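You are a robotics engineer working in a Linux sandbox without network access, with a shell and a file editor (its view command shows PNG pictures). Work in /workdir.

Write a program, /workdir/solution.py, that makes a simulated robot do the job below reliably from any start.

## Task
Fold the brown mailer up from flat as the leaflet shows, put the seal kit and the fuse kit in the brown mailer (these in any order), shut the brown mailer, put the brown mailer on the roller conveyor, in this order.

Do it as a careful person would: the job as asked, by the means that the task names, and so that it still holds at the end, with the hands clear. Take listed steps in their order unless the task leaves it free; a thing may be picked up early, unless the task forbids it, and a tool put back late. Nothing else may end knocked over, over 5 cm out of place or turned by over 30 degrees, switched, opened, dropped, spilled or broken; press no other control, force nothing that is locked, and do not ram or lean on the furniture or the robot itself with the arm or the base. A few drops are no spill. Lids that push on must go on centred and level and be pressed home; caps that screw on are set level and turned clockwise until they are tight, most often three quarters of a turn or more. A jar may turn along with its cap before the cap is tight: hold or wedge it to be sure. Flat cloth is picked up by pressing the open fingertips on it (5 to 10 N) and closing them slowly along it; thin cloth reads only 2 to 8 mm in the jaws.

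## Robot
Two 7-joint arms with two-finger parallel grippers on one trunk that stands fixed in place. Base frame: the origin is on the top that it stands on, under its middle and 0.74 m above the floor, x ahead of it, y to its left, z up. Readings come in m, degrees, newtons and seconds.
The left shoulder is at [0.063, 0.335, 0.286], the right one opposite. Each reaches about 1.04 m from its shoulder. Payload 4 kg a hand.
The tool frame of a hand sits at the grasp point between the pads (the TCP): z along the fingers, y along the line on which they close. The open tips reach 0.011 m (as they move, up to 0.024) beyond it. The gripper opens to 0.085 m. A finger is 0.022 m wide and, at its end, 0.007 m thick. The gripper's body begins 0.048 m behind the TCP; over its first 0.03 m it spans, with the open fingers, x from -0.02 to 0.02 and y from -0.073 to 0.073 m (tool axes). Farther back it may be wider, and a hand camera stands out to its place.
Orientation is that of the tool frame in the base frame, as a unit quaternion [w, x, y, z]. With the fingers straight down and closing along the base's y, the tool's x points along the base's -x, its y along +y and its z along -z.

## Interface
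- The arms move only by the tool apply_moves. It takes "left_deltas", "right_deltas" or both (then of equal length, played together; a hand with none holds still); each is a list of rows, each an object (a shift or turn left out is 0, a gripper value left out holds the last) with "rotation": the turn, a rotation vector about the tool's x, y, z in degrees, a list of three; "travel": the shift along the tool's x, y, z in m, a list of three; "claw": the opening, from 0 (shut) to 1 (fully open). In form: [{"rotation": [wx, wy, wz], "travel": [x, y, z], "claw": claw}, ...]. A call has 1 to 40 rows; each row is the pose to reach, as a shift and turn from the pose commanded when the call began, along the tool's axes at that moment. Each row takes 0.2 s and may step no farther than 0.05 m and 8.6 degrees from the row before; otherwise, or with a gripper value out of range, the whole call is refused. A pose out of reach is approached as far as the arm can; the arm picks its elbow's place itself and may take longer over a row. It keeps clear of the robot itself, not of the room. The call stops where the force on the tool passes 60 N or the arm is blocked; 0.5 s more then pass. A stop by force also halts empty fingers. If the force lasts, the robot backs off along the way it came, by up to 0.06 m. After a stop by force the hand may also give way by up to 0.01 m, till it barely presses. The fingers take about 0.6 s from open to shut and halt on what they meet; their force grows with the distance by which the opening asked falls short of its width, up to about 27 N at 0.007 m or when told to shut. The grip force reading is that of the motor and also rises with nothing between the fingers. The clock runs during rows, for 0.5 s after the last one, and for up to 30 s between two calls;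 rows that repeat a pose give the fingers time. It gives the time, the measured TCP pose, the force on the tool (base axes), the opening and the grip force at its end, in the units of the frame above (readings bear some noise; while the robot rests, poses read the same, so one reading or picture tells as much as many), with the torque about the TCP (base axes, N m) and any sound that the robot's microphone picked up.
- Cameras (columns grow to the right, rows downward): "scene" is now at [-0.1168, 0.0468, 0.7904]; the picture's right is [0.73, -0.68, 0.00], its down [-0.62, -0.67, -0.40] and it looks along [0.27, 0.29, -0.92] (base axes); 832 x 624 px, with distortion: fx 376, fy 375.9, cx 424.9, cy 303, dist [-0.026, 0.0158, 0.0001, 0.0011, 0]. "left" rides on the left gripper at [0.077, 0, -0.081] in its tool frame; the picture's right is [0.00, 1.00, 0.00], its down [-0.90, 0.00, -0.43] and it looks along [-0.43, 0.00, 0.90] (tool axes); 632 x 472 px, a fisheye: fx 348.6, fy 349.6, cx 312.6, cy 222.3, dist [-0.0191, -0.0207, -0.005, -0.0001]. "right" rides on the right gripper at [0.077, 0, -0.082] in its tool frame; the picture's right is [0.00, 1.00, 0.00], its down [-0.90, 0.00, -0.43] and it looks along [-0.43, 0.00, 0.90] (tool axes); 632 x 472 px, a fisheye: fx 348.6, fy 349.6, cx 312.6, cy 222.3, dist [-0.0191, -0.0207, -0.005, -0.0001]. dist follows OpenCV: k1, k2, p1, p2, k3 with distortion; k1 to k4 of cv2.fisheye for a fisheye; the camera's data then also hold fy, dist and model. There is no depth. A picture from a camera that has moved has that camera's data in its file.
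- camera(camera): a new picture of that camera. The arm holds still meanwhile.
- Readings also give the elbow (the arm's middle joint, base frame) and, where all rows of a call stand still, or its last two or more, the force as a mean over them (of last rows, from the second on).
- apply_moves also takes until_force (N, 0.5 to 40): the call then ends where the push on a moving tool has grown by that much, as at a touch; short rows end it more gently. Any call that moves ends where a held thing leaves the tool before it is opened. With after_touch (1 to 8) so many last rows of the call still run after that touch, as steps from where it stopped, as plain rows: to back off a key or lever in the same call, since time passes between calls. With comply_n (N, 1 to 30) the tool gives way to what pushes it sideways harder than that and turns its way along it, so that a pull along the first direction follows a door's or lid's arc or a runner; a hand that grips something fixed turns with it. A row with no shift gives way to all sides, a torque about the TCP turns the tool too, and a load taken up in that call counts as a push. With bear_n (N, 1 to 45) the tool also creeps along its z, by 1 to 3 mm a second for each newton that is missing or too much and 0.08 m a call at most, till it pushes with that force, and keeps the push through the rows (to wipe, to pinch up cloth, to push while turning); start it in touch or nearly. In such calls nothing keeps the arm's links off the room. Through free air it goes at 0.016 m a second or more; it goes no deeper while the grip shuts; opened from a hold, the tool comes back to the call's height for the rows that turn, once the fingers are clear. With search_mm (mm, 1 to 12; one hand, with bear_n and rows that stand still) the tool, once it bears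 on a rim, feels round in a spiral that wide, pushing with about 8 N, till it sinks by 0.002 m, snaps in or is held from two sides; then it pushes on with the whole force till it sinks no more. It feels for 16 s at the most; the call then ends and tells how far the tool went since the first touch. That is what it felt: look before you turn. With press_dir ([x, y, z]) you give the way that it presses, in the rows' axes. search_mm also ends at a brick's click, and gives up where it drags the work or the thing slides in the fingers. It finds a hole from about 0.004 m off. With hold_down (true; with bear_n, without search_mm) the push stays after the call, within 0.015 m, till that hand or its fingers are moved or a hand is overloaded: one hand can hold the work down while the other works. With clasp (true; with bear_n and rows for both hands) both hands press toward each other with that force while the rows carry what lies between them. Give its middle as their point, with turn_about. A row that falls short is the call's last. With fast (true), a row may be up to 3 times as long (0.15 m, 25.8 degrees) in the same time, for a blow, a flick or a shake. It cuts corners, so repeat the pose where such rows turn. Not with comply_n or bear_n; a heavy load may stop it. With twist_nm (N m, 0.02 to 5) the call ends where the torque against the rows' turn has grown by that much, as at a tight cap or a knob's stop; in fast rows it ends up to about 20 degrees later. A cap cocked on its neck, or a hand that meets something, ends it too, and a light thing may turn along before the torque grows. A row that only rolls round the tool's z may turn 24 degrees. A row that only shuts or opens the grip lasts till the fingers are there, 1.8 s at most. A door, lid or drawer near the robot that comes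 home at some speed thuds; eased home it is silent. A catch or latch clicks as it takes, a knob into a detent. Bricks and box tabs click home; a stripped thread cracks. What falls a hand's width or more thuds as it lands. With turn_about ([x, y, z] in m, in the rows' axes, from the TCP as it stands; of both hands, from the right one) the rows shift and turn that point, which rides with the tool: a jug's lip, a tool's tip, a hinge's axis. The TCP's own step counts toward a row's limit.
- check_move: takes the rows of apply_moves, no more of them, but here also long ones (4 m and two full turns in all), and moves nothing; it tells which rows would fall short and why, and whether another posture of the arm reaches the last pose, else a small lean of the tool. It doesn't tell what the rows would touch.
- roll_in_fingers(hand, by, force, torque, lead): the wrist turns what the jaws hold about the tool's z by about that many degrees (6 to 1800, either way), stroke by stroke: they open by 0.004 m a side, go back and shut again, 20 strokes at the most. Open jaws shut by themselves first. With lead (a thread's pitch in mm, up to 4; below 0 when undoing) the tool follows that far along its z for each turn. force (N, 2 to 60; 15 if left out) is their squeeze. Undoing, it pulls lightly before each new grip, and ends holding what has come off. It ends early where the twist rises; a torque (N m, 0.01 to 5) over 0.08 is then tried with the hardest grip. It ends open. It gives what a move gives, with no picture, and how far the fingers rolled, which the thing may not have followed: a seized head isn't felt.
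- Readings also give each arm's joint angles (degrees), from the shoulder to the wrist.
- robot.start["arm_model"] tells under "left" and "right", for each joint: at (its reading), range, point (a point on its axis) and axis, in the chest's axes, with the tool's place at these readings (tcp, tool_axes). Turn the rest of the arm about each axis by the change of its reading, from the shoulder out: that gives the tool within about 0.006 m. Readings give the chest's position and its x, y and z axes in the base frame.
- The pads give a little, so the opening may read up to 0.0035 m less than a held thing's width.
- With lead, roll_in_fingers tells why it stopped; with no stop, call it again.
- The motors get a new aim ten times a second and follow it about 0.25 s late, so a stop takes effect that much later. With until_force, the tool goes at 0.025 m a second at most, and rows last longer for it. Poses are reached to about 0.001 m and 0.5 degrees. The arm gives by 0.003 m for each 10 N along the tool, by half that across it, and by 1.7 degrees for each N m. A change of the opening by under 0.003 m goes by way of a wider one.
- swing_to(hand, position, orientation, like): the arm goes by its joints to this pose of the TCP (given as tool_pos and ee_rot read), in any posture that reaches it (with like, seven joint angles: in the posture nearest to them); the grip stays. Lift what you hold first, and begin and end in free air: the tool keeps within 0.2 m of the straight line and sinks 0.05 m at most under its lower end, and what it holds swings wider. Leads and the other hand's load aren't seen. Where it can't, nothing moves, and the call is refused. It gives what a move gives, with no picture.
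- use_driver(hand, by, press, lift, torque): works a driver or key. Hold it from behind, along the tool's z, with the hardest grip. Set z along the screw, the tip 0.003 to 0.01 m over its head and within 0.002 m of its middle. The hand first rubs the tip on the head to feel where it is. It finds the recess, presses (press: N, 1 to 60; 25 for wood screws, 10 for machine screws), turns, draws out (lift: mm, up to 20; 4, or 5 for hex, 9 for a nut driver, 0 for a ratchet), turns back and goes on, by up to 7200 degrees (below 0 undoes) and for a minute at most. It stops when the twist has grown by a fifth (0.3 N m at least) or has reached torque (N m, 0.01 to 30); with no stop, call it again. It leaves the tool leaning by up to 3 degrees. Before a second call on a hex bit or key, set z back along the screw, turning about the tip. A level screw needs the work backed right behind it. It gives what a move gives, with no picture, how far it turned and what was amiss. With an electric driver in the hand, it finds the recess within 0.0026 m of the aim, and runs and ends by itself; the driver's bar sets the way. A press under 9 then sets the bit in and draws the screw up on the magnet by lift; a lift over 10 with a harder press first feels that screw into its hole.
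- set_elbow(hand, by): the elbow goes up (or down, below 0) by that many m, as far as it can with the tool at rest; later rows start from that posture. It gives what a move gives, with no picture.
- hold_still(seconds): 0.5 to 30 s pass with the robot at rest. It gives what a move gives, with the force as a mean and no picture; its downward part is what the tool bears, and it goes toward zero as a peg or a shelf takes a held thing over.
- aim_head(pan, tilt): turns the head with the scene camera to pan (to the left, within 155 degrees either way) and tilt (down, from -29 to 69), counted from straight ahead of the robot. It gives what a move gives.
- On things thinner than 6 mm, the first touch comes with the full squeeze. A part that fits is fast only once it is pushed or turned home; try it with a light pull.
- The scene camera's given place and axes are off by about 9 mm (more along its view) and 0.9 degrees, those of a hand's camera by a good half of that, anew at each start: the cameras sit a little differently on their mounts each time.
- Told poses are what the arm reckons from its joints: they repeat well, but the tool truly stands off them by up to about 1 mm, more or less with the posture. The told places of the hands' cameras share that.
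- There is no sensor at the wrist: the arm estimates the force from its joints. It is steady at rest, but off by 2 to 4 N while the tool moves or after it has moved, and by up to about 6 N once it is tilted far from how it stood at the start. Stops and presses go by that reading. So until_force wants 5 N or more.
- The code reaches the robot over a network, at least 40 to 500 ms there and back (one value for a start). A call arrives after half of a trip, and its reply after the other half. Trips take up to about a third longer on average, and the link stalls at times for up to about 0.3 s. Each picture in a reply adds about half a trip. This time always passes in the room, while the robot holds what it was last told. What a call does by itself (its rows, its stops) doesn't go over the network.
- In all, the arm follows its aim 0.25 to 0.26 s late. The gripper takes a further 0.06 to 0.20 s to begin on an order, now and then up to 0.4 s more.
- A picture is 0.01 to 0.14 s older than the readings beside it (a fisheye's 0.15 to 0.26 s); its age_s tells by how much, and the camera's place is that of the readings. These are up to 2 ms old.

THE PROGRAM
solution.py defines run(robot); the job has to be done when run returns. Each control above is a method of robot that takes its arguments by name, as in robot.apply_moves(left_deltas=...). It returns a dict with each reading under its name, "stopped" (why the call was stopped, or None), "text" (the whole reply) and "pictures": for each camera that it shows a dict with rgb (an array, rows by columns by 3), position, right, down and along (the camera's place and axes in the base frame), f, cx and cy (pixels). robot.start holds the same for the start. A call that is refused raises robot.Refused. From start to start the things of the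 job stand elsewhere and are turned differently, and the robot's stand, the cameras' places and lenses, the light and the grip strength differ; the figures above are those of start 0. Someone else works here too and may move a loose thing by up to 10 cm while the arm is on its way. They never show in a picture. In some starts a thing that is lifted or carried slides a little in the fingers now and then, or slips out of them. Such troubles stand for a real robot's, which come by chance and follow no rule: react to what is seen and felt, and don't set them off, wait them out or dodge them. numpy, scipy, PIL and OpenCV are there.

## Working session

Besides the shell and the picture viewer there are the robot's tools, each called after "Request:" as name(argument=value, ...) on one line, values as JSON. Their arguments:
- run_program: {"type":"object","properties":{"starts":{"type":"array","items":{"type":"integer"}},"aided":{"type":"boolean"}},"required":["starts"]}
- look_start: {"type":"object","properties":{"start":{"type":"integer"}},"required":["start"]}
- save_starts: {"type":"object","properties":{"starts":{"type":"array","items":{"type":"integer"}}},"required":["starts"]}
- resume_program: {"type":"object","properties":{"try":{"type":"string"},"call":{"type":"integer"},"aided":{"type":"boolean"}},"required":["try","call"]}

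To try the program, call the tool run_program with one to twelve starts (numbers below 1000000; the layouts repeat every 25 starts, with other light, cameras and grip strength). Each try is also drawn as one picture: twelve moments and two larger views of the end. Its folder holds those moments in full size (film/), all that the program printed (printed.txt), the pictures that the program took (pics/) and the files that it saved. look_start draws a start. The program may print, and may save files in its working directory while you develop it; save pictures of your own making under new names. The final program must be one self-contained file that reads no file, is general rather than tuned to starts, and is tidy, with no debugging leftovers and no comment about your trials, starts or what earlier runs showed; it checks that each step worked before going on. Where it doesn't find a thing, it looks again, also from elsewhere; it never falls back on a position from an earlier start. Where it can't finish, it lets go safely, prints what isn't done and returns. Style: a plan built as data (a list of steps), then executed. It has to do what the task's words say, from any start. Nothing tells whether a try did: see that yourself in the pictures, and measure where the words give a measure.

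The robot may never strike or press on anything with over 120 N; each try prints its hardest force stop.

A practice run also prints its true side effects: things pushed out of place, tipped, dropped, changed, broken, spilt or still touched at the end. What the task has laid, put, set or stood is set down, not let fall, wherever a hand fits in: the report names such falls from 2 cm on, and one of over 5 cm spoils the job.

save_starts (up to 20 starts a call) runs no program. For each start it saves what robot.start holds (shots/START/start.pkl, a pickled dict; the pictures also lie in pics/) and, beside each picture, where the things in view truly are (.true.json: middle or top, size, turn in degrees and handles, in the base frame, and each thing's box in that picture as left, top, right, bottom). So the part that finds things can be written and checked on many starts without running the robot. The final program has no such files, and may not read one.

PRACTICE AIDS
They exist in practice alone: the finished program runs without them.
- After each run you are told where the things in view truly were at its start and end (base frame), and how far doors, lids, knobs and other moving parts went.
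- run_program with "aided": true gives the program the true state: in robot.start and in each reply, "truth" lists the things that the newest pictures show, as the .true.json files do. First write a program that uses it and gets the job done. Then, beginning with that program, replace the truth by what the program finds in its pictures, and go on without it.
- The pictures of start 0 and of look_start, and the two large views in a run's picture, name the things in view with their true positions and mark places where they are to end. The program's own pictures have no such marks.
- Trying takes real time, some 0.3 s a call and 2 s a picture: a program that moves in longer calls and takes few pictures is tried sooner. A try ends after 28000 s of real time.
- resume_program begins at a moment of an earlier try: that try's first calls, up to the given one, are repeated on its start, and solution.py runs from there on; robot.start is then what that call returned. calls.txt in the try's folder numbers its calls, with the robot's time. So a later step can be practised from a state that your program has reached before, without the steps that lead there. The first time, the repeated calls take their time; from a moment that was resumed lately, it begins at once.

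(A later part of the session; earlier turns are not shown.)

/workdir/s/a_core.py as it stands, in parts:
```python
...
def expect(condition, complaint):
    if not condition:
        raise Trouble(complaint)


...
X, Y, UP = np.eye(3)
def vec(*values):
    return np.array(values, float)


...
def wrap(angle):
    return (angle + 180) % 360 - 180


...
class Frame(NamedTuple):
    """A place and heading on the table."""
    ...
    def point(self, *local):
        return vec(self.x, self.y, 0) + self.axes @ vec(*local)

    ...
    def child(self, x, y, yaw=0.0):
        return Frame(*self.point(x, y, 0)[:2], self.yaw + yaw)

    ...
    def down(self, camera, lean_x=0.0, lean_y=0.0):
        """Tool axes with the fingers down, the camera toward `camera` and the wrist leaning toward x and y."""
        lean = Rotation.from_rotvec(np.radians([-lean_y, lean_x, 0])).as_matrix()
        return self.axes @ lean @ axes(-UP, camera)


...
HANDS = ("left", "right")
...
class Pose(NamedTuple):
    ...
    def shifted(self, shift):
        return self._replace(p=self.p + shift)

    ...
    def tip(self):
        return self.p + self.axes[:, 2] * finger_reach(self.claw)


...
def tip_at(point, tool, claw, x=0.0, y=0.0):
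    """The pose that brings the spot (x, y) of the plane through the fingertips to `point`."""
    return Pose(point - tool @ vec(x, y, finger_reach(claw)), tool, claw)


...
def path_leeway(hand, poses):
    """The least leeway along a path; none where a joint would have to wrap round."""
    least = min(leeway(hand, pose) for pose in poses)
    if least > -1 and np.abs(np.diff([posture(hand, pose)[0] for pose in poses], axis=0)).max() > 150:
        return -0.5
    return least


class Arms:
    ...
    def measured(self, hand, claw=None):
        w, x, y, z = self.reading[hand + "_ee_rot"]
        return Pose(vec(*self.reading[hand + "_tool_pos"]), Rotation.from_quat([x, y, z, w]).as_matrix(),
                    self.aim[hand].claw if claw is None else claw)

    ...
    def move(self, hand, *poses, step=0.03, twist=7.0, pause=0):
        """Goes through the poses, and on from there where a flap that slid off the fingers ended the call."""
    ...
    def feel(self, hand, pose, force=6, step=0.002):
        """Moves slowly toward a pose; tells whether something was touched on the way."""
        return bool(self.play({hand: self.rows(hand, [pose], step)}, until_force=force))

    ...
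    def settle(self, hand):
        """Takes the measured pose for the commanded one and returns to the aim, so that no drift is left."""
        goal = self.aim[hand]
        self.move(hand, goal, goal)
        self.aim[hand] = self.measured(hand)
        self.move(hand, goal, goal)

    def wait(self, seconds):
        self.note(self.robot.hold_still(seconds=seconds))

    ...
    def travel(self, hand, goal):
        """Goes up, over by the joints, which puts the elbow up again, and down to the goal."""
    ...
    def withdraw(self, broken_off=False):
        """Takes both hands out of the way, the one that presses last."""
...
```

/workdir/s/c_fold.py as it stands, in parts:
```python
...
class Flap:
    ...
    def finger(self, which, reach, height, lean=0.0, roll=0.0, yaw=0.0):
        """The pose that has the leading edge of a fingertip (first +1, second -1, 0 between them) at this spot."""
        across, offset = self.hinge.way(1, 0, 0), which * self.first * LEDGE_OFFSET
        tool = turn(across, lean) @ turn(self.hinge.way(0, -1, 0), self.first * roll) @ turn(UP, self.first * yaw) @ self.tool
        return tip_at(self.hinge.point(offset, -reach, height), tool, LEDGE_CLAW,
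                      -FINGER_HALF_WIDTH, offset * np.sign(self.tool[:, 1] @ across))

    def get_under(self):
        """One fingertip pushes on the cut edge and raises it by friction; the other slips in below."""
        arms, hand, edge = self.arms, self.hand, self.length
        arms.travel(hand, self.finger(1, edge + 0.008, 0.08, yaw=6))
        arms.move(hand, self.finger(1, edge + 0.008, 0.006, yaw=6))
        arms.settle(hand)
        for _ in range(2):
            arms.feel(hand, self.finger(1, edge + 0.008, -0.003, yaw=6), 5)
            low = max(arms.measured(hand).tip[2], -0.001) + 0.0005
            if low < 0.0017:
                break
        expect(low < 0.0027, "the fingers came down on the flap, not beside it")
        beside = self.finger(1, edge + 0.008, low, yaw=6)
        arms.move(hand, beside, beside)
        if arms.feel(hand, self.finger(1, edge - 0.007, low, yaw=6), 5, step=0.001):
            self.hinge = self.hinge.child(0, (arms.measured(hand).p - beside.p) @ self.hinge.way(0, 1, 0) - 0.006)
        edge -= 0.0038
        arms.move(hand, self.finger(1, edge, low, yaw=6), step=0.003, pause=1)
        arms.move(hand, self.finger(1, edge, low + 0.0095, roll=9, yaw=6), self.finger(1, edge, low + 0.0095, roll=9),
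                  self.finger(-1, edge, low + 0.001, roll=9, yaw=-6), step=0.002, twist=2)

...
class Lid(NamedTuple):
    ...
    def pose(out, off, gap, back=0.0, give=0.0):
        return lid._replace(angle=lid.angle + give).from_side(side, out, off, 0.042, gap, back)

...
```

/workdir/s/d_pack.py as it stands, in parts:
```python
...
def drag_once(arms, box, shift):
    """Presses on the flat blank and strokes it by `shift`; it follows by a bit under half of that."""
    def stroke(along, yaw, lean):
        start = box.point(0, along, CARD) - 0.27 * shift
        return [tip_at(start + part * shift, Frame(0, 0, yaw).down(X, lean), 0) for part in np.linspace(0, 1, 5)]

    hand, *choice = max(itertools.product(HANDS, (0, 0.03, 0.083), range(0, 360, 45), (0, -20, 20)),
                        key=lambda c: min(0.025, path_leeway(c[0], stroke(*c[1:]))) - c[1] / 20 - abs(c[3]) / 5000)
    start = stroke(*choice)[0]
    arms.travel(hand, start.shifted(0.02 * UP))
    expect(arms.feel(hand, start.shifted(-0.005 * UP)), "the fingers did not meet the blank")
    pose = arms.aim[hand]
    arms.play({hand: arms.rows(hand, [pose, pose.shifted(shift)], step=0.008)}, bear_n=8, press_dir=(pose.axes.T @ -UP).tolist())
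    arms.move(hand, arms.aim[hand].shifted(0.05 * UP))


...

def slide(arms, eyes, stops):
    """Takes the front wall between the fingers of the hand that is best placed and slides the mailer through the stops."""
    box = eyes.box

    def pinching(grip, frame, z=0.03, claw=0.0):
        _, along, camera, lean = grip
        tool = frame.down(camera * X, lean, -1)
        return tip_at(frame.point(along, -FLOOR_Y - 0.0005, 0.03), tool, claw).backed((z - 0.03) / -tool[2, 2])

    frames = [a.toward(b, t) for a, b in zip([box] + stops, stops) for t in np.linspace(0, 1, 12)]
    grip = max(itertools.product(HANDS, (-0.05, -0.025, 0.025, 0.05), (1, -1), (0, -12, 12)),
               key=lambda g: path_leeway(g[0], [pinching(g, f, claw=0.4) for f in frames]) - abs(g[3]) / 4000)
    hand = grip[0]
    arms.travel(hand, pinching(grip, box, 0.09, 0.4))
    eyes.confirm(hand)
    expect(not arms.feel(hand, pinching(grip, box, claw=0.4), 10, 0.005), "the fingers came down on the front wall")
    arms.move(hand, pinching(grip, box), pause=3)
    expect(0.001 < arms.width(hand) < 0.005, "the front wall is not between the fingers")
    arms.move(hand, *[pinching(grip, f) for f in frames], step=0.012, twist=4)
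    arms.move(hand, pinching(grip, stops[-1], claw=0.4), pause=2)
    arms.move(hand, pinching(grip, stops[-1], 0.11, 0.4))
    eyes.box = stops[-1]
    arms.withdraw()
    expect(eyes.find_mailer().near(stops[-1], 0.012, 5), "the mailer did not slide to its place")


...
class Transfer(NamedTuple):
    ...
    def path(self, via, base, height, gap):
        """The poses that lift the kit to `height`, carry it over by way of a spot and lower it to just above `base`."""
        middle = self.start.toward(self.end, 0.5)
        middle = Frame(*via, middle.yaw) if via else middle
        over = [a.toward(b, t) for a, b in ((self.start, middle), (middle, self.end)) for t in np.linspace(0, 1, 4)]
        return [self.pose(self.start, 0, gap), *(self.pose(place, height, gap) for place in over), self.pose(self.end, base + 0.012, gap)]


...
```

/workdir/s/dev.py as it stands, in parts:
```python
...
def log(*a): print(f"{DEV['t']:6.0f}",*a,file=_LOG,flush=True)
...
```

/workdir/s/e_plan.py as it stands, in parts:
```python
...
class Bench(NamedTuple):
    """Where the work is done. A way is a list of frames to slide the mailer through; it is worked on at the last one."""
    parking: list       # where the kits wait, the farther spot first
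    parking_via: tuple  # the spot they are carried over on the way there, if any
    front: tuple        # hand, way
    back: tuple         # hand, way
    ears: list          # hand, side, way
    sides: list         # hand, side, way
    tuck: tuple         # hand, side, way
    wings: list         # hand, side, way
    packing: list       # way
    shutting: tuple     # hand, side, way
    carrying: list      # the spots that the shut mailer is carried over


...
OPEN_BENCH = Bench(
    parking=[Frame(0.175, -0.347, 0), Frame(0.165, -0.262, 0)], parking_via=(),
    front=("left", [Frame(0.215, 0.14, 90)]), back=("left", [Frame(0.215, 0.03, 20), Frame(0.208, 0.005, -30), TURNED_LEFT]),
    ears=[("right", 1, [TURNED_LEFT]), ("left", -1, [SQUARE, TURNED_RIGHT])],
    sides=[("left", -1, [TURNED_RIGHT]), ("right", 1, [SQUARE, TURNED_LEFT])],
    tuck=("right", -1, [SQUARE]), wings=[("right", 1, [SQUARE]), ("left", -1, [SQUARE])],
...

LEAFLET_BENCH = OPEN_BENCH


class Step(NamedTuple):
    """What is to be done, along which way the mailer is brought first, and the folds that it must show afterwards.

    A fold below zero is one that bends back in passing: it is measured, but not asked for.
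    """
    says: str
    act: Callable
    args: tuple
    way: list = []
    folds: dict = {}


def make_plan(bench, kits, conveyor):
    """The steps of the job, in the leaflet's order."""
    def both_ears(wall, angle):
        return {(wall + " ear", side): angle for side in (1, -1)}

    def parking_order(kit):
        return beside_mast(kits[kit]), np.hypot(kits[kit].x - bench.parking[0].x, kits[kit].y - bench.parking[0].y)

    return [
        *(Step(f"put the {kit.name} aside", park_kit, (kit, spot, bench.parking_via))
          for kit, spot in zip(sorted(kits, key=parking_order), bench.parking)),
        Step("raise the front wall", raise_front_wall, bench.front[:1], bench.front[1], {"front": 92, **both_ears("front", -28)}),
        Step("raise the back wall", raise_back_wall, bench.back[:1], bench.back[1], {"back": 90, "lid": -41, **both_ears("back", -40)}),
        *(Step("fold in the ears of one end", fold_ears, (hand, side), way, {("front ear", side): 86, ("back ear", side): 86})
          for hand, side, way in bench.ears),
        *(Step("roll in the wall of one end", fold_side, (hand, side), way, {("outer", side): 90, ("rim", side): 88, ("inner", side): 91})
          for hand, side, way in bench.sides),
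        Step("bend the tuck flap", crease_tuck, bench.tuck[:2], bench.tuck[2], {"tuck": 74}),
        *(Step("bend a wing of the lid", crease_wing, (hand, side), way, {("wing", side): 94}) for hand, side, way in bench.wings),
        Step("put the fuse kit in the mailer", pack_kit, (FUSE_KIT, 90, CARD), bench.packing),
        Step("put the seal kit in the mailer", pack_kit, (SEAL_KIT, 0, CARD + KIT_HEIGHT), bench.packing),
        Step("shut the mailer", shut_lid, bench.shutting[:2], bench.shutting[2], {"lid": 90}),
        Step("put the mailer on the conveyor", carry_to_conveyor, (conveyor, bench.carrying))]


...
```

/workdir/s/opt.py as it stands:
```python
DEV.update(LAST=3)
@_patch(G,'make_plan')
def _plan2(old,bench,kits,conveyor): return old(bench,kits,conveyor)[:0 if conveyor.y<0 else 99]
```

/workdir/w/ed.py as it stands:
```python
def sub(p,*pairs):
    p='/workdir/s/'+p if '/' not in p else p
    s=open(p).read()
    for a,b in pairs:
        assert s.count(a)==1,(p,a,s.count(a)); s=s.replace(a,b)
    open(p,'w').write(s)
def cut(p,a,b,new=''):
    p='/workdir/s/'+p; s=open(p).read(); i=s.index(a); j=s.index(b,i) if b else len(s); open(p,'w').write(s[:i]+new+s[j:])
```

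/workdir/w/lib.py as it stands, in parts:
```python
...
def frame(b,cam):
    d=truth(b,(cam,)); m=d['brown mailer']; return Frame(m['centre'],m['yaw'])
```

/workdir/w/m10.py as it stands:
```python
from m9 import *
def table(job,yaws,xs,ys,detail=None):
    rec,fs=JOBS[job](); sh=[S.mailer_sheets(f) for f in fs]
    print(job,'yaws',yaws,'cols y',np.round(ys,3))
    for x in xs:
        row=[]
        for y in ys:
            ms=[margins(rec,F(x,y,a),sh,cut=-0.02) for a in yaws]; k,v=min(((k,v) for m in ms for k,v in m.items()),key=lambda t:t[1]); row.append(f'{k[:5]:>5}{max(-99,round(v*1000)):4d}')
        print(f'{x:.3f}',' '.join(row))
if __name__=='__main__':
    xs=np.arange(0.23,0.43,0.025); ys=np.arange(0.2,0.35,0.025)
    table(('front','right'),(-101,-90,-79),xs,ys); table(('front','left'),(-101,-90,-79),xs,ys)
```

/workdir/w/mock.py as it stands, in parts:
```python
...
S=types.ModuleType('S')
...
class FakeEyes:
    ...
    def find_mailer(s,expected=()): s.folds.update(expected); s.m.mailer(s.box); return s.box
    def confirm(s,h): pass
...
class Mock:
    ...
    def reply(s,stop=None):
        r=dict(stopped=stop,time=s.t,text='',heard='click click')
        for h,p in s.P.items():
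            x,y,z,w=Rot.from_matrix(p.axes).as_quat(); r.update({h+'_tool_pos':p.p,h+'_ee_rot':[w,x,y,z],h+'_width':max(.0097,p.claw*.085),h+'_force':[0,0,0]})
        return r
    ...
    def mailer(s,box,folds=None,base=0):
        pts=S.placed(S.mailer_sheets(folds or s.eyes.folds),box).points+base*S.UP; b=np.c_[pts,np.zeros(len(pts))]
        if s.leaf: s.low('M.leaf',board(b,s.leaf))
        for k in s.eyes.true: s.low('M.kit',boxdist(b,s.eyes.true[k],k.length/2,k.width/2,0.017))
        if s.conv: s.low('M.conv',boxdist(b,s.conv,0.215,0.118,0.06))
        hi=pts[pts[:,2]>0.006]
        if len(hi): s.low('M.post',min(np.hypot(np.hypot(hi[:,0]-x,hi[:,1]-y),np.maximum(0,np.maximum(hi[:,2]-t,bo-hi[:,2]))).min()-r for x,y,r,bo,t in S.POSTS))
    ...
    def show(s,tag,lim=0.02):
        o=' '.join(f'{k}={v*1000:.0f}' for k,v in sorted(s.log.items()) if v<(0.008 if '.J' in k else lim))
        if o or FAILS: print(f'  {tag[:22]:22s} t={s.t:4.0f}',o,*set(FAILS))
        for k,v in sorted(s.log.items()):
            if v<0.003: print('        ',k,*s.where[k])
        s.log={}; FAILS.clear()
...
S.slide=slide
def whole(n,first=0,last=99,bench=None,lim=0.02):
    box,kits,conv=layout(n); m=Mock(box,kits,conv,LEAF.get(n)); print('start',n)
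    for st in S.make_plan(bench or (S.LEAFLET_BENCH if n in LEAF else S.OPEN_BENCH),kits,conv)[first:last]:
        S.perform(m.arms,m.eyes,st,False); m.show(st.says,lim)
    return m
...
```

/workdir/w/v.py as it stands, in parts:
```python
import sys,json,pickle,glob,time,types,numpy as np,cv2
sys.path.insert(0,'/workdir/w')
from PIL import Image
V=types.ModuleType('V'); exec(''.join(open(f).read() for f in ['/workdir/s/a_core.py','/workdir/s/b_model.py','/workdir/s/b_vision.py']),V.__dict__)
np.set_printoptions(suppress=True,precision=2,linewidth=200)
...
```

```bash
cd /workdir
cat > /tmp/e.py <<'EOF'
import sys; sys.path.insert(0,'/workdir/w')
from ed import *
sub('a_core.py',('''    def wait(self, seconds):''','''    def sound_table(self, hand, pose):
        """Feels for the table below a pose; returns the height at which the fingertips just clear it."""
        level = pose.shifted(-pose.tip[2] * UP)
        self.move(hand, level.shifted(0.006 * UP))
        self.settle(hand)
        for _ in range(2):
            self.feel(hand, level.shifted(-0.003 * UP), 5)
            height = max(self.measured(hand).tip[2], -0.001) + 0.0005
            if height < 0.0017:
                break
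        expect(height < 0.0027, "the fingers came down on the card, not beside it")
        return height

    def wait(self, seconds):'''))
cut('c_fold.py','''        arms.move(hand, self.finger(1, edge + 0.008, 0.006, yaw=6))''','''        beside = self.finger''','''        low = arms.sound_table(hand, arms.aim[hand])
''')
sub('d_pack.py',('''def slide(arms, eyes, stops):''','''# A push on the flat blank turns it about a point beyond its centre, the nearer the longer the push's lever is.
BLANK_CENTRE, BLANK_GYRATION = vec(0, 0.053, 0), 0.133
TUCK_EDGE, SIDE_EDGE, EAR_EDGE = (vec(0.072, 0.235, 0), -X), (vec(0.18, -0.05, 0), Y), (vec(-0.134, -0.075, 0), X)


def turn_blank(arms, eyes, edge, push, yaw):
    """Turns the flat blank anticlockwise to a heading, pushing on a spot of its edge just above the table."""
    box = eyes.box
    pivot = BLANK_CENTRE + np.cross(UP, push) * BLANK_GYRATION ** 2 / np.cross(edge - BLANK_CENTRE, push)[2]
    frames = [box.child(*pivot[:2], angle).child(*-pivot[:2]) for angle in np.linspace(0, max(0, wrap(yaw - box.yaw)), 10)]

    def arc(camera, lean, height=0.0):
        spots = [(box, 0.025), *((frame, 0.01) for frame in frames), (frames[-1], 0.02)]
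        return [tip_at(frame.point(*edge - off * push) + height * UP, Frame(0, 0, camera).down(X, lean), 0) for frame, off in spots]

    hand, *choice = max(itertools.product(HANDS, range(0, 360, 30), (0,)), key=lambda c: path_leeway(c[0], arc(*c[1:])))
    arms.travel(hand, arc(*choice, 0.08)[0])
    eyes.confirm(hand)
    arms.move(hand, *arc(*choice, arms.sound_table(hand, arms.aim[hand]) + 0.0002), step=0.008)
    arms.move(hand, arc(*choice, 0.08)[-1])
    eyes.box = frames[-1]
    arms.withdraw()
    expect(wrap(eyes.find_mailer().yaw - yaw) > -10, "the blank did not turn far enough")


def slide(arms, eyes, stops):'''))
sub('e_plan.py',('''    front: tuple        # hand, way
''','''    turning: list       # edge and push, heading to be reached, way
    front: tuple        # hand, way
'''),('''parking_via=(),
''','''parking_via=(), turning=[],
'''),('''LEAFLET_BENCH = OPEN_BENCH
''','''LEAFLET_BENCH = Bench(
    parking=[Frame(0.57, 0.34, 0), Frame(0.57, 0.24, 0)], parking_via=(0.3, 0.2),
    turning=[(TUCK_EDGE, -25, [Frame(0.05, -0.06, -90), Frame(0.06, 0.03, -90)]), (SIDE_EDGE, 55, [Frame(0.034, 0.071, -25)]),
             (EAR_EDGE, 100, [Frame(0.17, 0.13, 55)])],
    front=("left", [Frame(0.225, 0.21, 100)]), back=("left", [Frame(0.225, 0.265, -30)]),
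    ears=[("left", 1, [Frame(0.33, 0.29, 65)]), ("left", -1, [Frame(0.28, 0.26, 150), Frame(0.225, 0.25, -130)])],
    sides=[("left", -1, [Frame(0.29, 0.19, -135)]), ("right", 1, [Frame(0.278, 0.15, -95)])],
    tuck=("right", -1, [Frame(0.19, 0.135, -90)]), wings=[("left", -1, [Frame(0.225, 0.16, -90)]), ("left", 1, [Frame(0.23, 0.18, 40)])],
    packing=[Frame(0.225, 0.055, -90)], shutting=("left", 1, [Frame(0.225, 0.055, -90)]), carrying=[(0.29, -0.12), (0.3, -0.4)])
'''),('''        Step("raise the front wall"''','''        *(Step("turn the blank", turn_blank, (*edge, yaw), way) for edge, yaw, way in bench.turning),
        Step("raise the front wall"'''))
sub('/workdir/w/mock.py',('''def whole(''','''_turn=S.turn_blank
def turn_blank(arms,eyes,edge,push,yaw):
    b=eyes.box; eyes.m.show('  drag'); pv=S.BLANK_CENTRE+np.cross(S.UP,push)*S.BLANK_GYRATION**2/np.cross(edge-S.BLANK_CENTRE,push)[2]
    for a in np.linspace(0,S.wrap(yaw-b.yaw),12): eyes.m.mailer(b.child(*pv[:2],a).child(*-pv[:2]))
    _turn(arms,eyes,edge,push,yaw); print('     turned',np.round(b,3),np.round(eyes.box,3))
S.turn_blank=turn_blank
def whole('''))
EOF
python3 /tmp/e.py; cd w; time python3 mock.py 99 2
```

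```text
start 2
  put the seal kit aside t=  69 r.post=3
         r.post ['park_kit:173', 'move_kit:160'] [0.57  0.24  0.107]
     turned [ 5.90e-02  2.50e-02 -1.01e+02] [  0.035   0.073 -25.   ]
  turn the blank         t= 148 r.leaf=2
         r.leaf ['turn_blank:53'] [0.307 0.023 0.001]
     turned [  0.035   0.073 -25.   ] [ 0.068  0.213 55.   ]
  turn the blank         t= 173 r.J4=8
    drag                 t= 209 r.post=8
     turned [ 0.17  0.13 55.  ] [  0.202   0.273 100.   ]
  raise the front wall   t= 310 arms=11
  raise the back wall    t= 409 l.J6=5 l.post=18
    slide 65             t= 431 M.post=20
  fold in the ears of on t= 486 l.J6=8
    slide -130           t= 510 M.leaf=-50
         M.leaf ['bring:94'] 
  fold in the ears of on t= 565 l.J6=8
  roll in the wall of on t= 659 arms=9
  roll in the wall of on t= 752 arms=9 l.J4=7 r.J4=7
  bend the tuck flap     t= 807 r.J6=4
  bend a wing of the lid t= 871 l.J6=5
  bend a wing of the lid t= 940 l.J6=3
         l.J6 ['crease_wing:281', 'travel:314'] [0.315 0.379 0.3  ]
  put the fuse kit in th t= 999 l.J4=-4 l.kit=18 the fuse kit is out of reach
         l.J4 ['pack_kit:184', 'move_kit:155'] [0.225 0.275 0.09 ]
  put the seal kit in th t=1035 l.J4=-4 the seal kit is out of reach
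         l.J4 ['pack_kit:184', 'move_kit:155'] [0.225 0.275 0.089]
  put the mailer on the  t=1140 l.J4=7
real	0m9.354s
user	0m9.395s
sys	0m0.088s
```

```bash
cd /workdir; ls runs/039_start2/pics
```

```text
000_left.json
000_left.png
000_right.json
000_right.png
000_scene.json
000_scene.png
010_scene.json
010_scene.png
016_left.json
016_left.png
023_left.json
023_left.png
034_right.json
034_right.png
040_right.json
040_right.png
045_scene.json
045_scene.png
046_scene.json
046_scene.png
047_scene.json
047_scene.png
048_scene.json
048_scene.png
049_scene.json
049_scene.png
050_scene.json
050_scene.png
051_scene.json
051_scene.png
052_scene.json
052_scene.png
058_right.json
058_right.png
```

View /workdir/runs/039_start2/pics/052_scene.png

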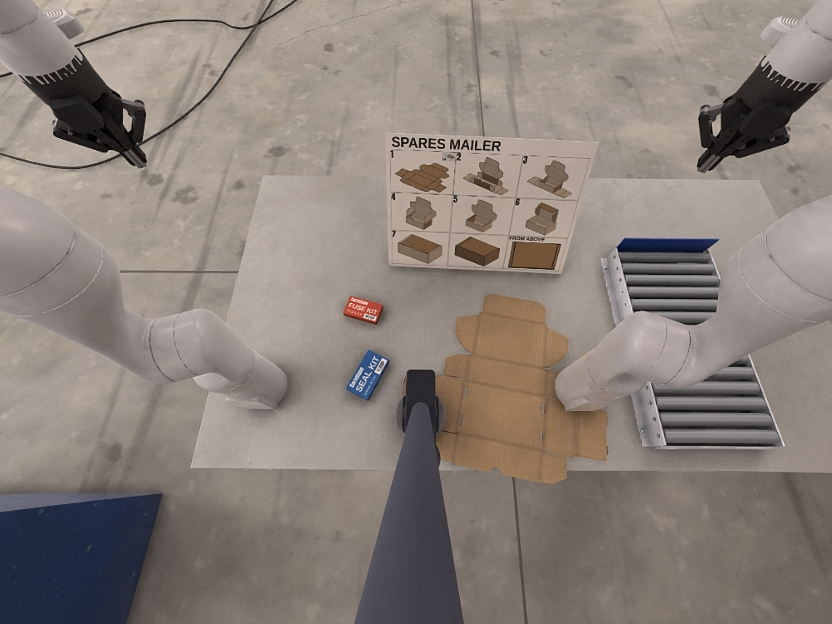

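```bash
cd /workdir/w; cat > /tmp/q.py <<'EOF'
import sys; sys.path.insert(0,'/workdir/w')
from m10 import *
table(('wing','left',1),(40,50),np.arange(0.23,0.34,0.025),np.arange(0.14,0.3,0.03))
table(('ears','left',1),(60,70),np.arange(0.28,0.38,0.025),np.arange(0.26,0.36,0.03))
table(('side','left',-1),(-138,-132),np.arange(0.23,0.35,0.025),np.arange(0.1,0.3,0.03))
table(('ears','left',-1),(-138,-132),np.arange(0.2,0.35,0.025),np.arange(0.1,0.3,0.03))
table(('side','right',1),(-98,-92),np.arange(0.25,0.32,0.015),np.arange(0.11,0.2,0.015))
table(('back','left'),(-33,-27),np.arange(0.2,0.3,0.02),np.arange(0.2,0.32,0.02))
table(('front','left'),(90,100,112),np.arange(0.19,0.3,0.02),np.arange(0.17,0.3,0.02))
EOF
python3 /tmp/q.py
```

```text
('wing', 'left', 1) yaws (40, 50) cols y [0.14 0.17 0.2  0.23 0.26 0.29]
0.230     l  18     l  25     l  33 Mpost  16 Mpost  -5 Mpost -19
0.255     l  26     l  32     l  39 Mpost  33 Mpost  17 Mpost   1
0.280     l  33     l  39     l  42     l  37     l  30 Mpost  22
0.305 Mleaf  23     r  37     l  39     l  32     l  24     l  16
0.330 Mleaf   4 Mleaf  23     l  33     l  26     l  18     l  10
('ears', 'left', 1) yaws (60, 70) cols y [0.26 0.29 0.32 0.35]
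0.280 Mpost  22 Mpost  11 Mpost   8  arms   8
0.305     r  37 Mpost  35 Mpost  33     r   0
0.330 Mleaf  32     r  41     r  32 reach -99
0.355 Mleaf  13 Mleaf  23     r  22 reach -99
('side', 'left', -1) yaws (-138, -132) cols y [0.1  0.13 0.16 0.19 0.22 0.25 0.28]
0.230     l  11     l   5     l   0     l  -4     l  -7     l  -8     l  -8
0.255  arms  15     l  13     l   8     l   4     l   2     l   0     l   0
0.280 Mleaf   2 Mleaf  14  arms  15     l  13     l  10     l   9     l   9
0.305 Mleaf -50 Mleaf -50 Mleaf   7  arms  15  arms  15  arms  15  arms  15
0.330 Mleaf -50 Mleaf -50 Mleaf -50 Mleaf  12  arms  15  arms  15  arms  15
('ears', 'left', -1) yaws (-138, -132) cols y [0.1  0.13 0.16 0.19 0.22 0.25 0.28]
0.200  leaf  12     l  38     l  38     l  40     l  43     r  45     r  24
0.225  leaf  12  leaf  42     l  47     l  47     l  47     l  47 Mpost  34
0.250  leaf  13 Mleaf  39     l  47     l  47     l  47     l  46 Mpost  43
0.275 Mleaf   6 Mleaf  18 Mleaf  28 Mleaf  46     l  46     l  46     l  46
0.300 Mleaf -50 Mleaf -50 Mleaf  10 Mleaf  30     l  45     l  45     l  45
0.325 Mleaf -50 Mleaf -50 Mleaf -50 Mleaf  14 Mleaf  34     l  45     l  43
('side', 'right', 1) yaws (-98, -92) cols y [0.11  0.125 0.14  0.155 0.17  0.185 0.2  ]
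0.250     r  -5     r  -1     r   3     l   3     l   1     l  -1     l  -2
0.265     r  -1     r   2     r   6     l   8     l   6     l   5     l   3
0.280     r   3     r   6     r  10     l  13     l  11     l  10     l   8
0.295 Mleaf   5 Mleaf   6 Mleaf   7 Mleaf   8 Mleaf   9 Mleaf  10 Mleaf  10
0.310 Mleaf -50 Mleaf -50 Mleaf -50 Mleaf -50 Mleaf -50 Mleaf -50 Mleaf -50
('back', 'left') yaws (-33, -27) cols y [0.2  0.22 0.24 0.26 0.28 0.3 ]
0.200 Mleaf -50 Mleaf -50 Mpost   4     l   9 Mpost  -3 Mpost -23
0.220 Mleaf -50 Mleaf -50 Mleaf   4     l  15 Mpost  -2 Mpost -21
0.240 Mleaf -50 Mleaf -50 Mleaf   5     l  18 Mpost   7 Mpost  -8
0.260 Mleaf -50 Mleaf -50 Mleaf   6     l  15     l  11     l   6
0.280 Mleaf -50 Mleaf -50 Mleaf   7     l  11     l   6     l   0
('front', 'left') yaws (90, 100, 112) cols y [0.17 0.19 0.21 0.23 0.25 0.27 0.29]
0.190     r   9     r   6     r   5     r   1     r -19     r -39     r -59
0.210 Mleaf  10     l  18     l  16     r   3     r -16     r -35     r -52
0.230 Mleaf -50 Mleaf   0 Mleaf   1 Mleaf   2     r  -8     r -24     r -36
0.250 Mleaf -50 Mleaf -50 Mleaf -50 Mleaf -50 Mleaf -50     r  -9     r -18
0.270 Mleaf -50 Mleaf -50 Mleaf -50 Mleaf -50 Mleaf -50 Mleaf -50     r   1
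0.290 Mleaf -50 Mleaf -50 Mleaf -50 Mleaf -50 Mleaf -50 Mleaf -50 Mleaf   7
```

```bash
cd /workdir/w; cat > /tmp/q.py <<'EOF'
import sys; sys.path.insert(0,'/workdir/w')
from m10 import *
table(('front','left'),(83,95,105),np.arange(0.19,0.25,0.015),np.arange(0.16,0.24,0.015))
table(('tuck','right',-1),(-93,-87),np.arange(0.18,0.3,0.025),np.arange(0.08,0.21,0.025))
table(('wing','left',-1),(-93,-87),np.arange(0.18,0.3,0.025),np.arange(0.08,0.21,0.025))
table(('shut','left',1),(-93,-87),np.arange(0.18,0.28,0.02),np.arange(0.0,0.13,0.025))
EOF
python3 /tmp/q.py
```

```text
('front', 'left') yaws (83, 95, 105) cols y [0.16  0.175 0.19  0.205 0.22  0.235]
0.190     r   8     r   7     r   6     r   6     r  -5     r -20
0.205  leaf  13     r  16     r  15     r  12     r  -3     r -18
0.220 Mleaf   5 Mleaf   7 Mleaf  13     r  16     r   2     r -12
0.235 Mleaf -50 Mleaf -50 Mleaf   2 Mleaf  13     r   8     r  -4
('tuck', 'right', -1) yaws (-93, -87) cols y [0.08  0.105 0.13  0.155 0.18  0.205]
0.180  leaf -10  leaf  15     r  31     r  17 reach -99 reach -99
0.205  leaf  -9  leaf   4     r  20 reach -99 reach -99 reach -99
0.230  leaf  -7  leaf   1     r -18 reach -99 reach -99 reach -99
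0.255  leaf -14     r -22 reach -99 reach -99 reach -99 reach -99
0.280 reach -99 reach -99 reach -99 reach -99 reach -99 reach -99
('wing', 'left', -1) yaws (-93, -87) cols y [0.08  0.105 0.13  0.155 0.18  0.205]
0.180     l   9     l  14     l  20     l  25     r  26     r  25
0.205     l  17     l  22     l  27     l  32     r  34     r  32
0.230     l  25     l  30     l  34     l  40     r  41     r  39
0.255     l  34     l  38 Mleaf  40 Mleaf  42     l  42     l  42
0.280 Mleaf  13 Mleaf  15 Mleaf  16 Mleaf  17 Mleaf  22 Mleaf  29
('shut', 'left', 1) yaws (-93, -87) cols y [0.    0.025 0.05  0.075 0.1   0.125]
0.180     l  -6     l  -5     l  -4     l  -3     l  -1     l  -4
0.200     l   1     l   3     l   4     l   6     l   6     l  -2
0.220     l   8     l  10     l  12     l  15     l   9     l   1
0.240  leaf  11  leaf  12  leaf  13  leaf  14     l  12     l   5
0.260  leaf  -7  leaf  -5  leaf  -4  leaf  -3  leaf  11     l   9
0.280  leaf -21  leaf -21  leaf -21  leaf -19  leaf   5     l  13
```

```bash
cd /workdir; cat > /tmp/e.py <<'EOF'
import sys; sys.path.insert(0,'/workdir/w')
from ed import *
cut('e_plan.py','LEAFLET_BENCH = Bench(','class Step','''LEAFLET_BENCH = Bench(
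    parking=[Frame(0.57, 0.33, 0), Frame(0.56, 0.22, 0)], parking_via=(0.3, 0.2),
    turning=[(TUCK_EDGE, -25, [Frame(0.04, -0.07, -90), Frame(0.04, 0.03, -90)]), (SIDE_EDGE, 55, [Frame(0.02, 0.06, -25)]),
             (EAR_EDGE, 96, [Frame(0.17, 0.12, 55)])],
    front=("left", [Frame(0.212, 0.195, 96)]), back=("left", [Frame(0.21, 0.25, 60), Frame(0.255, 0.262, -30)]),
    ears=[("left", 1, [Frame(0.315, 0.295, 65)]), ("left", -1, [Frame(0.3, 0.325, 115), Frame(0.28, 0.3, 170), Frame(0.31, 0.235, -135)])],
    sides=[("left", -1, [Frame(0.31, 0.235, -135)]), ("right", 1, [Frame(0.28, 0.21, -115), Frame(0.283, 0.16, -95)])],
    tuck=("right", -1, [Frame(0.188, 0.133, -90)]),
    wings=[("left", -1, [Frame(0.188, 0.133, -90)]), ("left", 1, [Frame(0.285, 0.195, 45)])],
    packing=[Frame(0.285, 0.195, 45)], shutting=("left", 1, [Frame(0.23, 0.12, -40), Frame(0.23, 0.06, -90)]),
    carrying=[(0.29, -0.12), (0.3, -0.4)])


''')
sub('d_pack.py',('(0, 0.03, 0.083), range','(0, 0.03, 0.083, 0.14), range'),
('''    def arc(camera, lean, height=0.0):''','''    def arc(camera, height=0.0):'''),('.down(X, lean), 0) for frame, off in spots','.down(X), 0) for frame, off in spots'),
('''    hand, *choice = max(itertools.product(HANDS, range(0, 360, 30), (0,)), key=lambda c: path_leeway(c[0], arc(*c[1:])))
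    arms.travel(hand, arc(*choice, 0.08)[0])
    eyes.confirm(hand)
    arms.move(hand, *arc(*choice, arms.sound_table(hand, arms.aim[hand]) + 0.0002), step=0.008)
    arms.move(hand, arc(*choice, 0.08)[-1])
''','''    hand, camera = max(itertools.product(HANDS, range(0, 360, 30)), key=lambda choice: path_leeway(choice[0], arc(choice[1])))
    arms.travel(hand, arc(camera, 0.08)[0])
    eyes.confirm(hand)
    arms.move(hand, *arc(camera, arms.sound_table(hand, arms.aim[hand]) + 0.0002), step=0.008)
    arms.move(hand, arc(camera, 0.08)[-1])
'''))
EOF
python3 /tmp/e.py; cd w; time python3 mock.py 99 2 3 19
```

```text
start 2
  put the seal kit aside t=  68 r.post=19
     turned [ 4.00e-02  3.00e-02 -1.01e+02] [ 1.5e-02  7.8e-02 -2.5e+01]
  turn the blank         t= 162 r.leaf=20
     turned [ 2.0e-02  6.0e-02 -2.5e+01] [5.3e-02 2.0e-01 5.5e+01]
  turn the blank         t= 203 r.J4=4
    drag                 t= 240 r.post=12
     turned [ 0.17  0.12 55.  ] [ 0.204  0.25  96.   ]
  raise the front wall   t= 340 arms=11 r.post=20
  raise the back wall    t= 441 l.J6=3 l.post=18
         l.J6 ['rest:326', 'travel:310'] [0.41  0.528 0.298]
    slide -135           t= 547 M.kit=14 M.leaf=19
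  fold in the ears of on t= 601 l.J6=2 l.kit=-1
         l.J6 ['rest:326', 'travel:310'] [0.416 0.341 0.3  ]
         l.kit ['fold_ears:137'] [0.468 0.243 0.009]
  roll in the wall of on t= 677 arms=9
  roll in the wall of on t= 773 arms=9 l.J4=7
  bend the tuck flap     t= 828 r.J6=2
         r.J6 ['crease_tuck:260', 'travel:314'] [0.38  0.134 0.3  ]
  bend a wing of the lid t= 946 l.J6=3
         l.J6 ['crease_wing:281', 'travel:314'] [0.353 0.401 0.299]
  put the fuse kit in th t= 980 l.J4=4
  put the seal kit in th t=1014 l.J4=5
  put the mailer on the  t=1144 l.J4=8
start 3
     turned [ 4.e-02  3.e-02 -1.e+02] [ 1.5e-02  7.8e-02 -2.5e+01]
     turned [ 2.0e-02  6.0e-02 -2.5e+01] [5.3e-02 2.0e-01 5.5e+01]
  turn the blank         t= 206 r.J4=4
    drag                 t= 243 r.post=12
     turned [ 0.17  0.12 55.  ] [ 0.204  0.25  96.   ]
  raise the front wall   t= 343 arms=11 r.post=20
  raise the back wall    t= 444 l.J6=3 l.post=18
         l.J6 ['rest:326', 'travel:310'] [0.41  0.528 0.298]
    slide -135           t= 550 M.kit=14
  fold in the ears of on t= 604 l.J6=2 l.kit=-1
         l.J6 ['rest:326', 'travel:310'] [0.416 0.341 0.3  ]
         l.kit ['fold_ears:137'] [0.468 0.243 0.009]
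  roll in the wall of on t= 680 arms=9
  roll in the wall of on t= 776 arms=9 l.J4=7
  bend the tuck flap     t= 831 r.J6=2
         r.J6 ['crease_tuck:260', 'travel:314'] [0.38  0.134 0.3  ]
  bend a wing of the lid t= 948 l.J6=3
         l.J6 ['crease_wing:281', 'travel:314'] [0.353 0.401 0.299]
  put the fuse kit in th t= 983 l.J4=4
  put the seal kit in th t=1017 l.J4=5
  put the mailer on the  t=1146 l.J4=8
start 19
  put the seal kit aside t=  85 r.post=17
     turned [ 4.0e-02  3.0e-02 -7.9e+01] [ 1.5e-02  6.2e-02 -2.5e+01]
     turned [ 1.5e-02  6.2e-02 -2.5e+01] [4.80e-02 2.01e-01 5.50e+01]
  turn the blank         t= 186 r.J4=4
    drag                 t= 223 r.post=8
     turned [ 0.17  0.12 55.  ] [ 0.204  0.25  96.   ]
  raise the front wall   t= 323 arms=11 r.post=20
  raise the back wall    t= 424 l.J6=3 l.post=18
         l.J6 ['rest:326', 'travel:310'] [0.41  0.528 0.298]
    slide -135           t= 530 M.kit=14
  fold in the ears of on t= 584 l.J6=2 l.kit=-1
         l.J6 ['rest:326', 'travel:310'] [0.416 0.341 0.3  ]
         l.kit ['fold_ears:137'] [0.468 0.243 0.009]
  roll in the wall of on t= 660 arms=9
  roll in the wall of on t= 756 arms=9 l.J4=7
  bend the tuck flap     t= 811 r.J6=2
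         r.J6 ['crease_tuck:260', 'travel:314'] [0.38  0.134 0.3  ]
  bend a wing of the lid t= 929 l.J6=3
         l.J6 ['crease_wing:281', 'travel:314'] [0.353 0.401 0.299]
  put the fuse kit in th t= 963 l.J4=4
  put the seal kit in th t= 997 l.J4=5
  put the mailer on the  t=1127 l.J4=8
real	0m34.259s
user	0m34.433s
sys	0m0.024s
```

```bash
cd /workdir; cat > /tmp/e.py <<'EOF'
import sys; sys.path.insert(0,'/workdir/w')
from ed import *
sub('e_plan.py',('Frame(0.57, 0.33, 0), Frame(0.56, 0.22, 0)','Frame(0.58, 0.325, 90), Frame(0.58, 0.2, 90)'),('(SIDE_EDGE, 55,','(SIDE_EDGE, 45,'),('Frame(0.17, 0.12, 55)','Frame(0.18, 0.11, 45)'))
EOF
python3 /tmp/e.py; cd w; python3 mock.py 99 2 | grep -v J6; cd ..; echo "DEV.update(LAST=99)" > s/opt.py; sh w/mk
for s in 3 19; do python3 - <<EOF
from PIL import Image
EOF
done
```

```text
start 2
  put the seal kit aside t=  68 r.post=19
     turned [ 4.00e-02  3.00e-02 -1.01e+02] [ 1.5e-02  7.8e-02 -2.5e+01]
  turn the blank         t= 162 r.leaf=20
     turned [ 2.0e-02  6.0e-02 -2.5e+01] [ 0.06   0.182 45.   ]
  turn the blank         t= 203 r.J4=4
    drag                 t= 239 r.post=16
     turned [ 0.18  0.11 45.  ] [ 0.235  0.265 96.   ]
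  turn the blank         t= 261 l.leaf=9
  raise the front wall   t= 341 arms=11 r.post=20
    slide -135           t= 547 M.leaf=19
  roll in the wall of on t= 678 arms=9
  roll in the wall of on t= 774 arms=9 l.J4=7
  put the fuse kit in th t= 980 l.J4=4
  put the seal kit in th t=1014 l.J4=5
  put the mailer on the  t=1144 l.J4=8
```

```bash
cd /workdir; sed -i 's/Frame(0.18, 0.11, 45)/Frame(0.175, 0.125, 45)/' s/e_plan.py; cd w; python3 mock.py 6 2 | grep -v J6; cd ..; sh w/mk; cp -r s old/s_0046
```

```text
start 2
  put the seal kit aside t=  68 r.post=19
     turned [ 4.00e-02  3.00e-02 -1.01e+02] [ 1.5e-02  7.8e-02 -2.5e+01]
  turn the blank         t= 162 r.leaf=20
     turned [ 2.0e-02  6.0e-02 -2.5e+01] [ 0.06   0.182 45.   ]
  turn the blank         t= 203 r.J4=4
    drag                 t= 239 r.post=18
     turned [ 0.175  0.125 45.   ] [ 0.23  0.28 96.  ]
  turn the blank         t= 260 l.post=15
  raise the front wall   t= 341 arms=11 r.post=20
```

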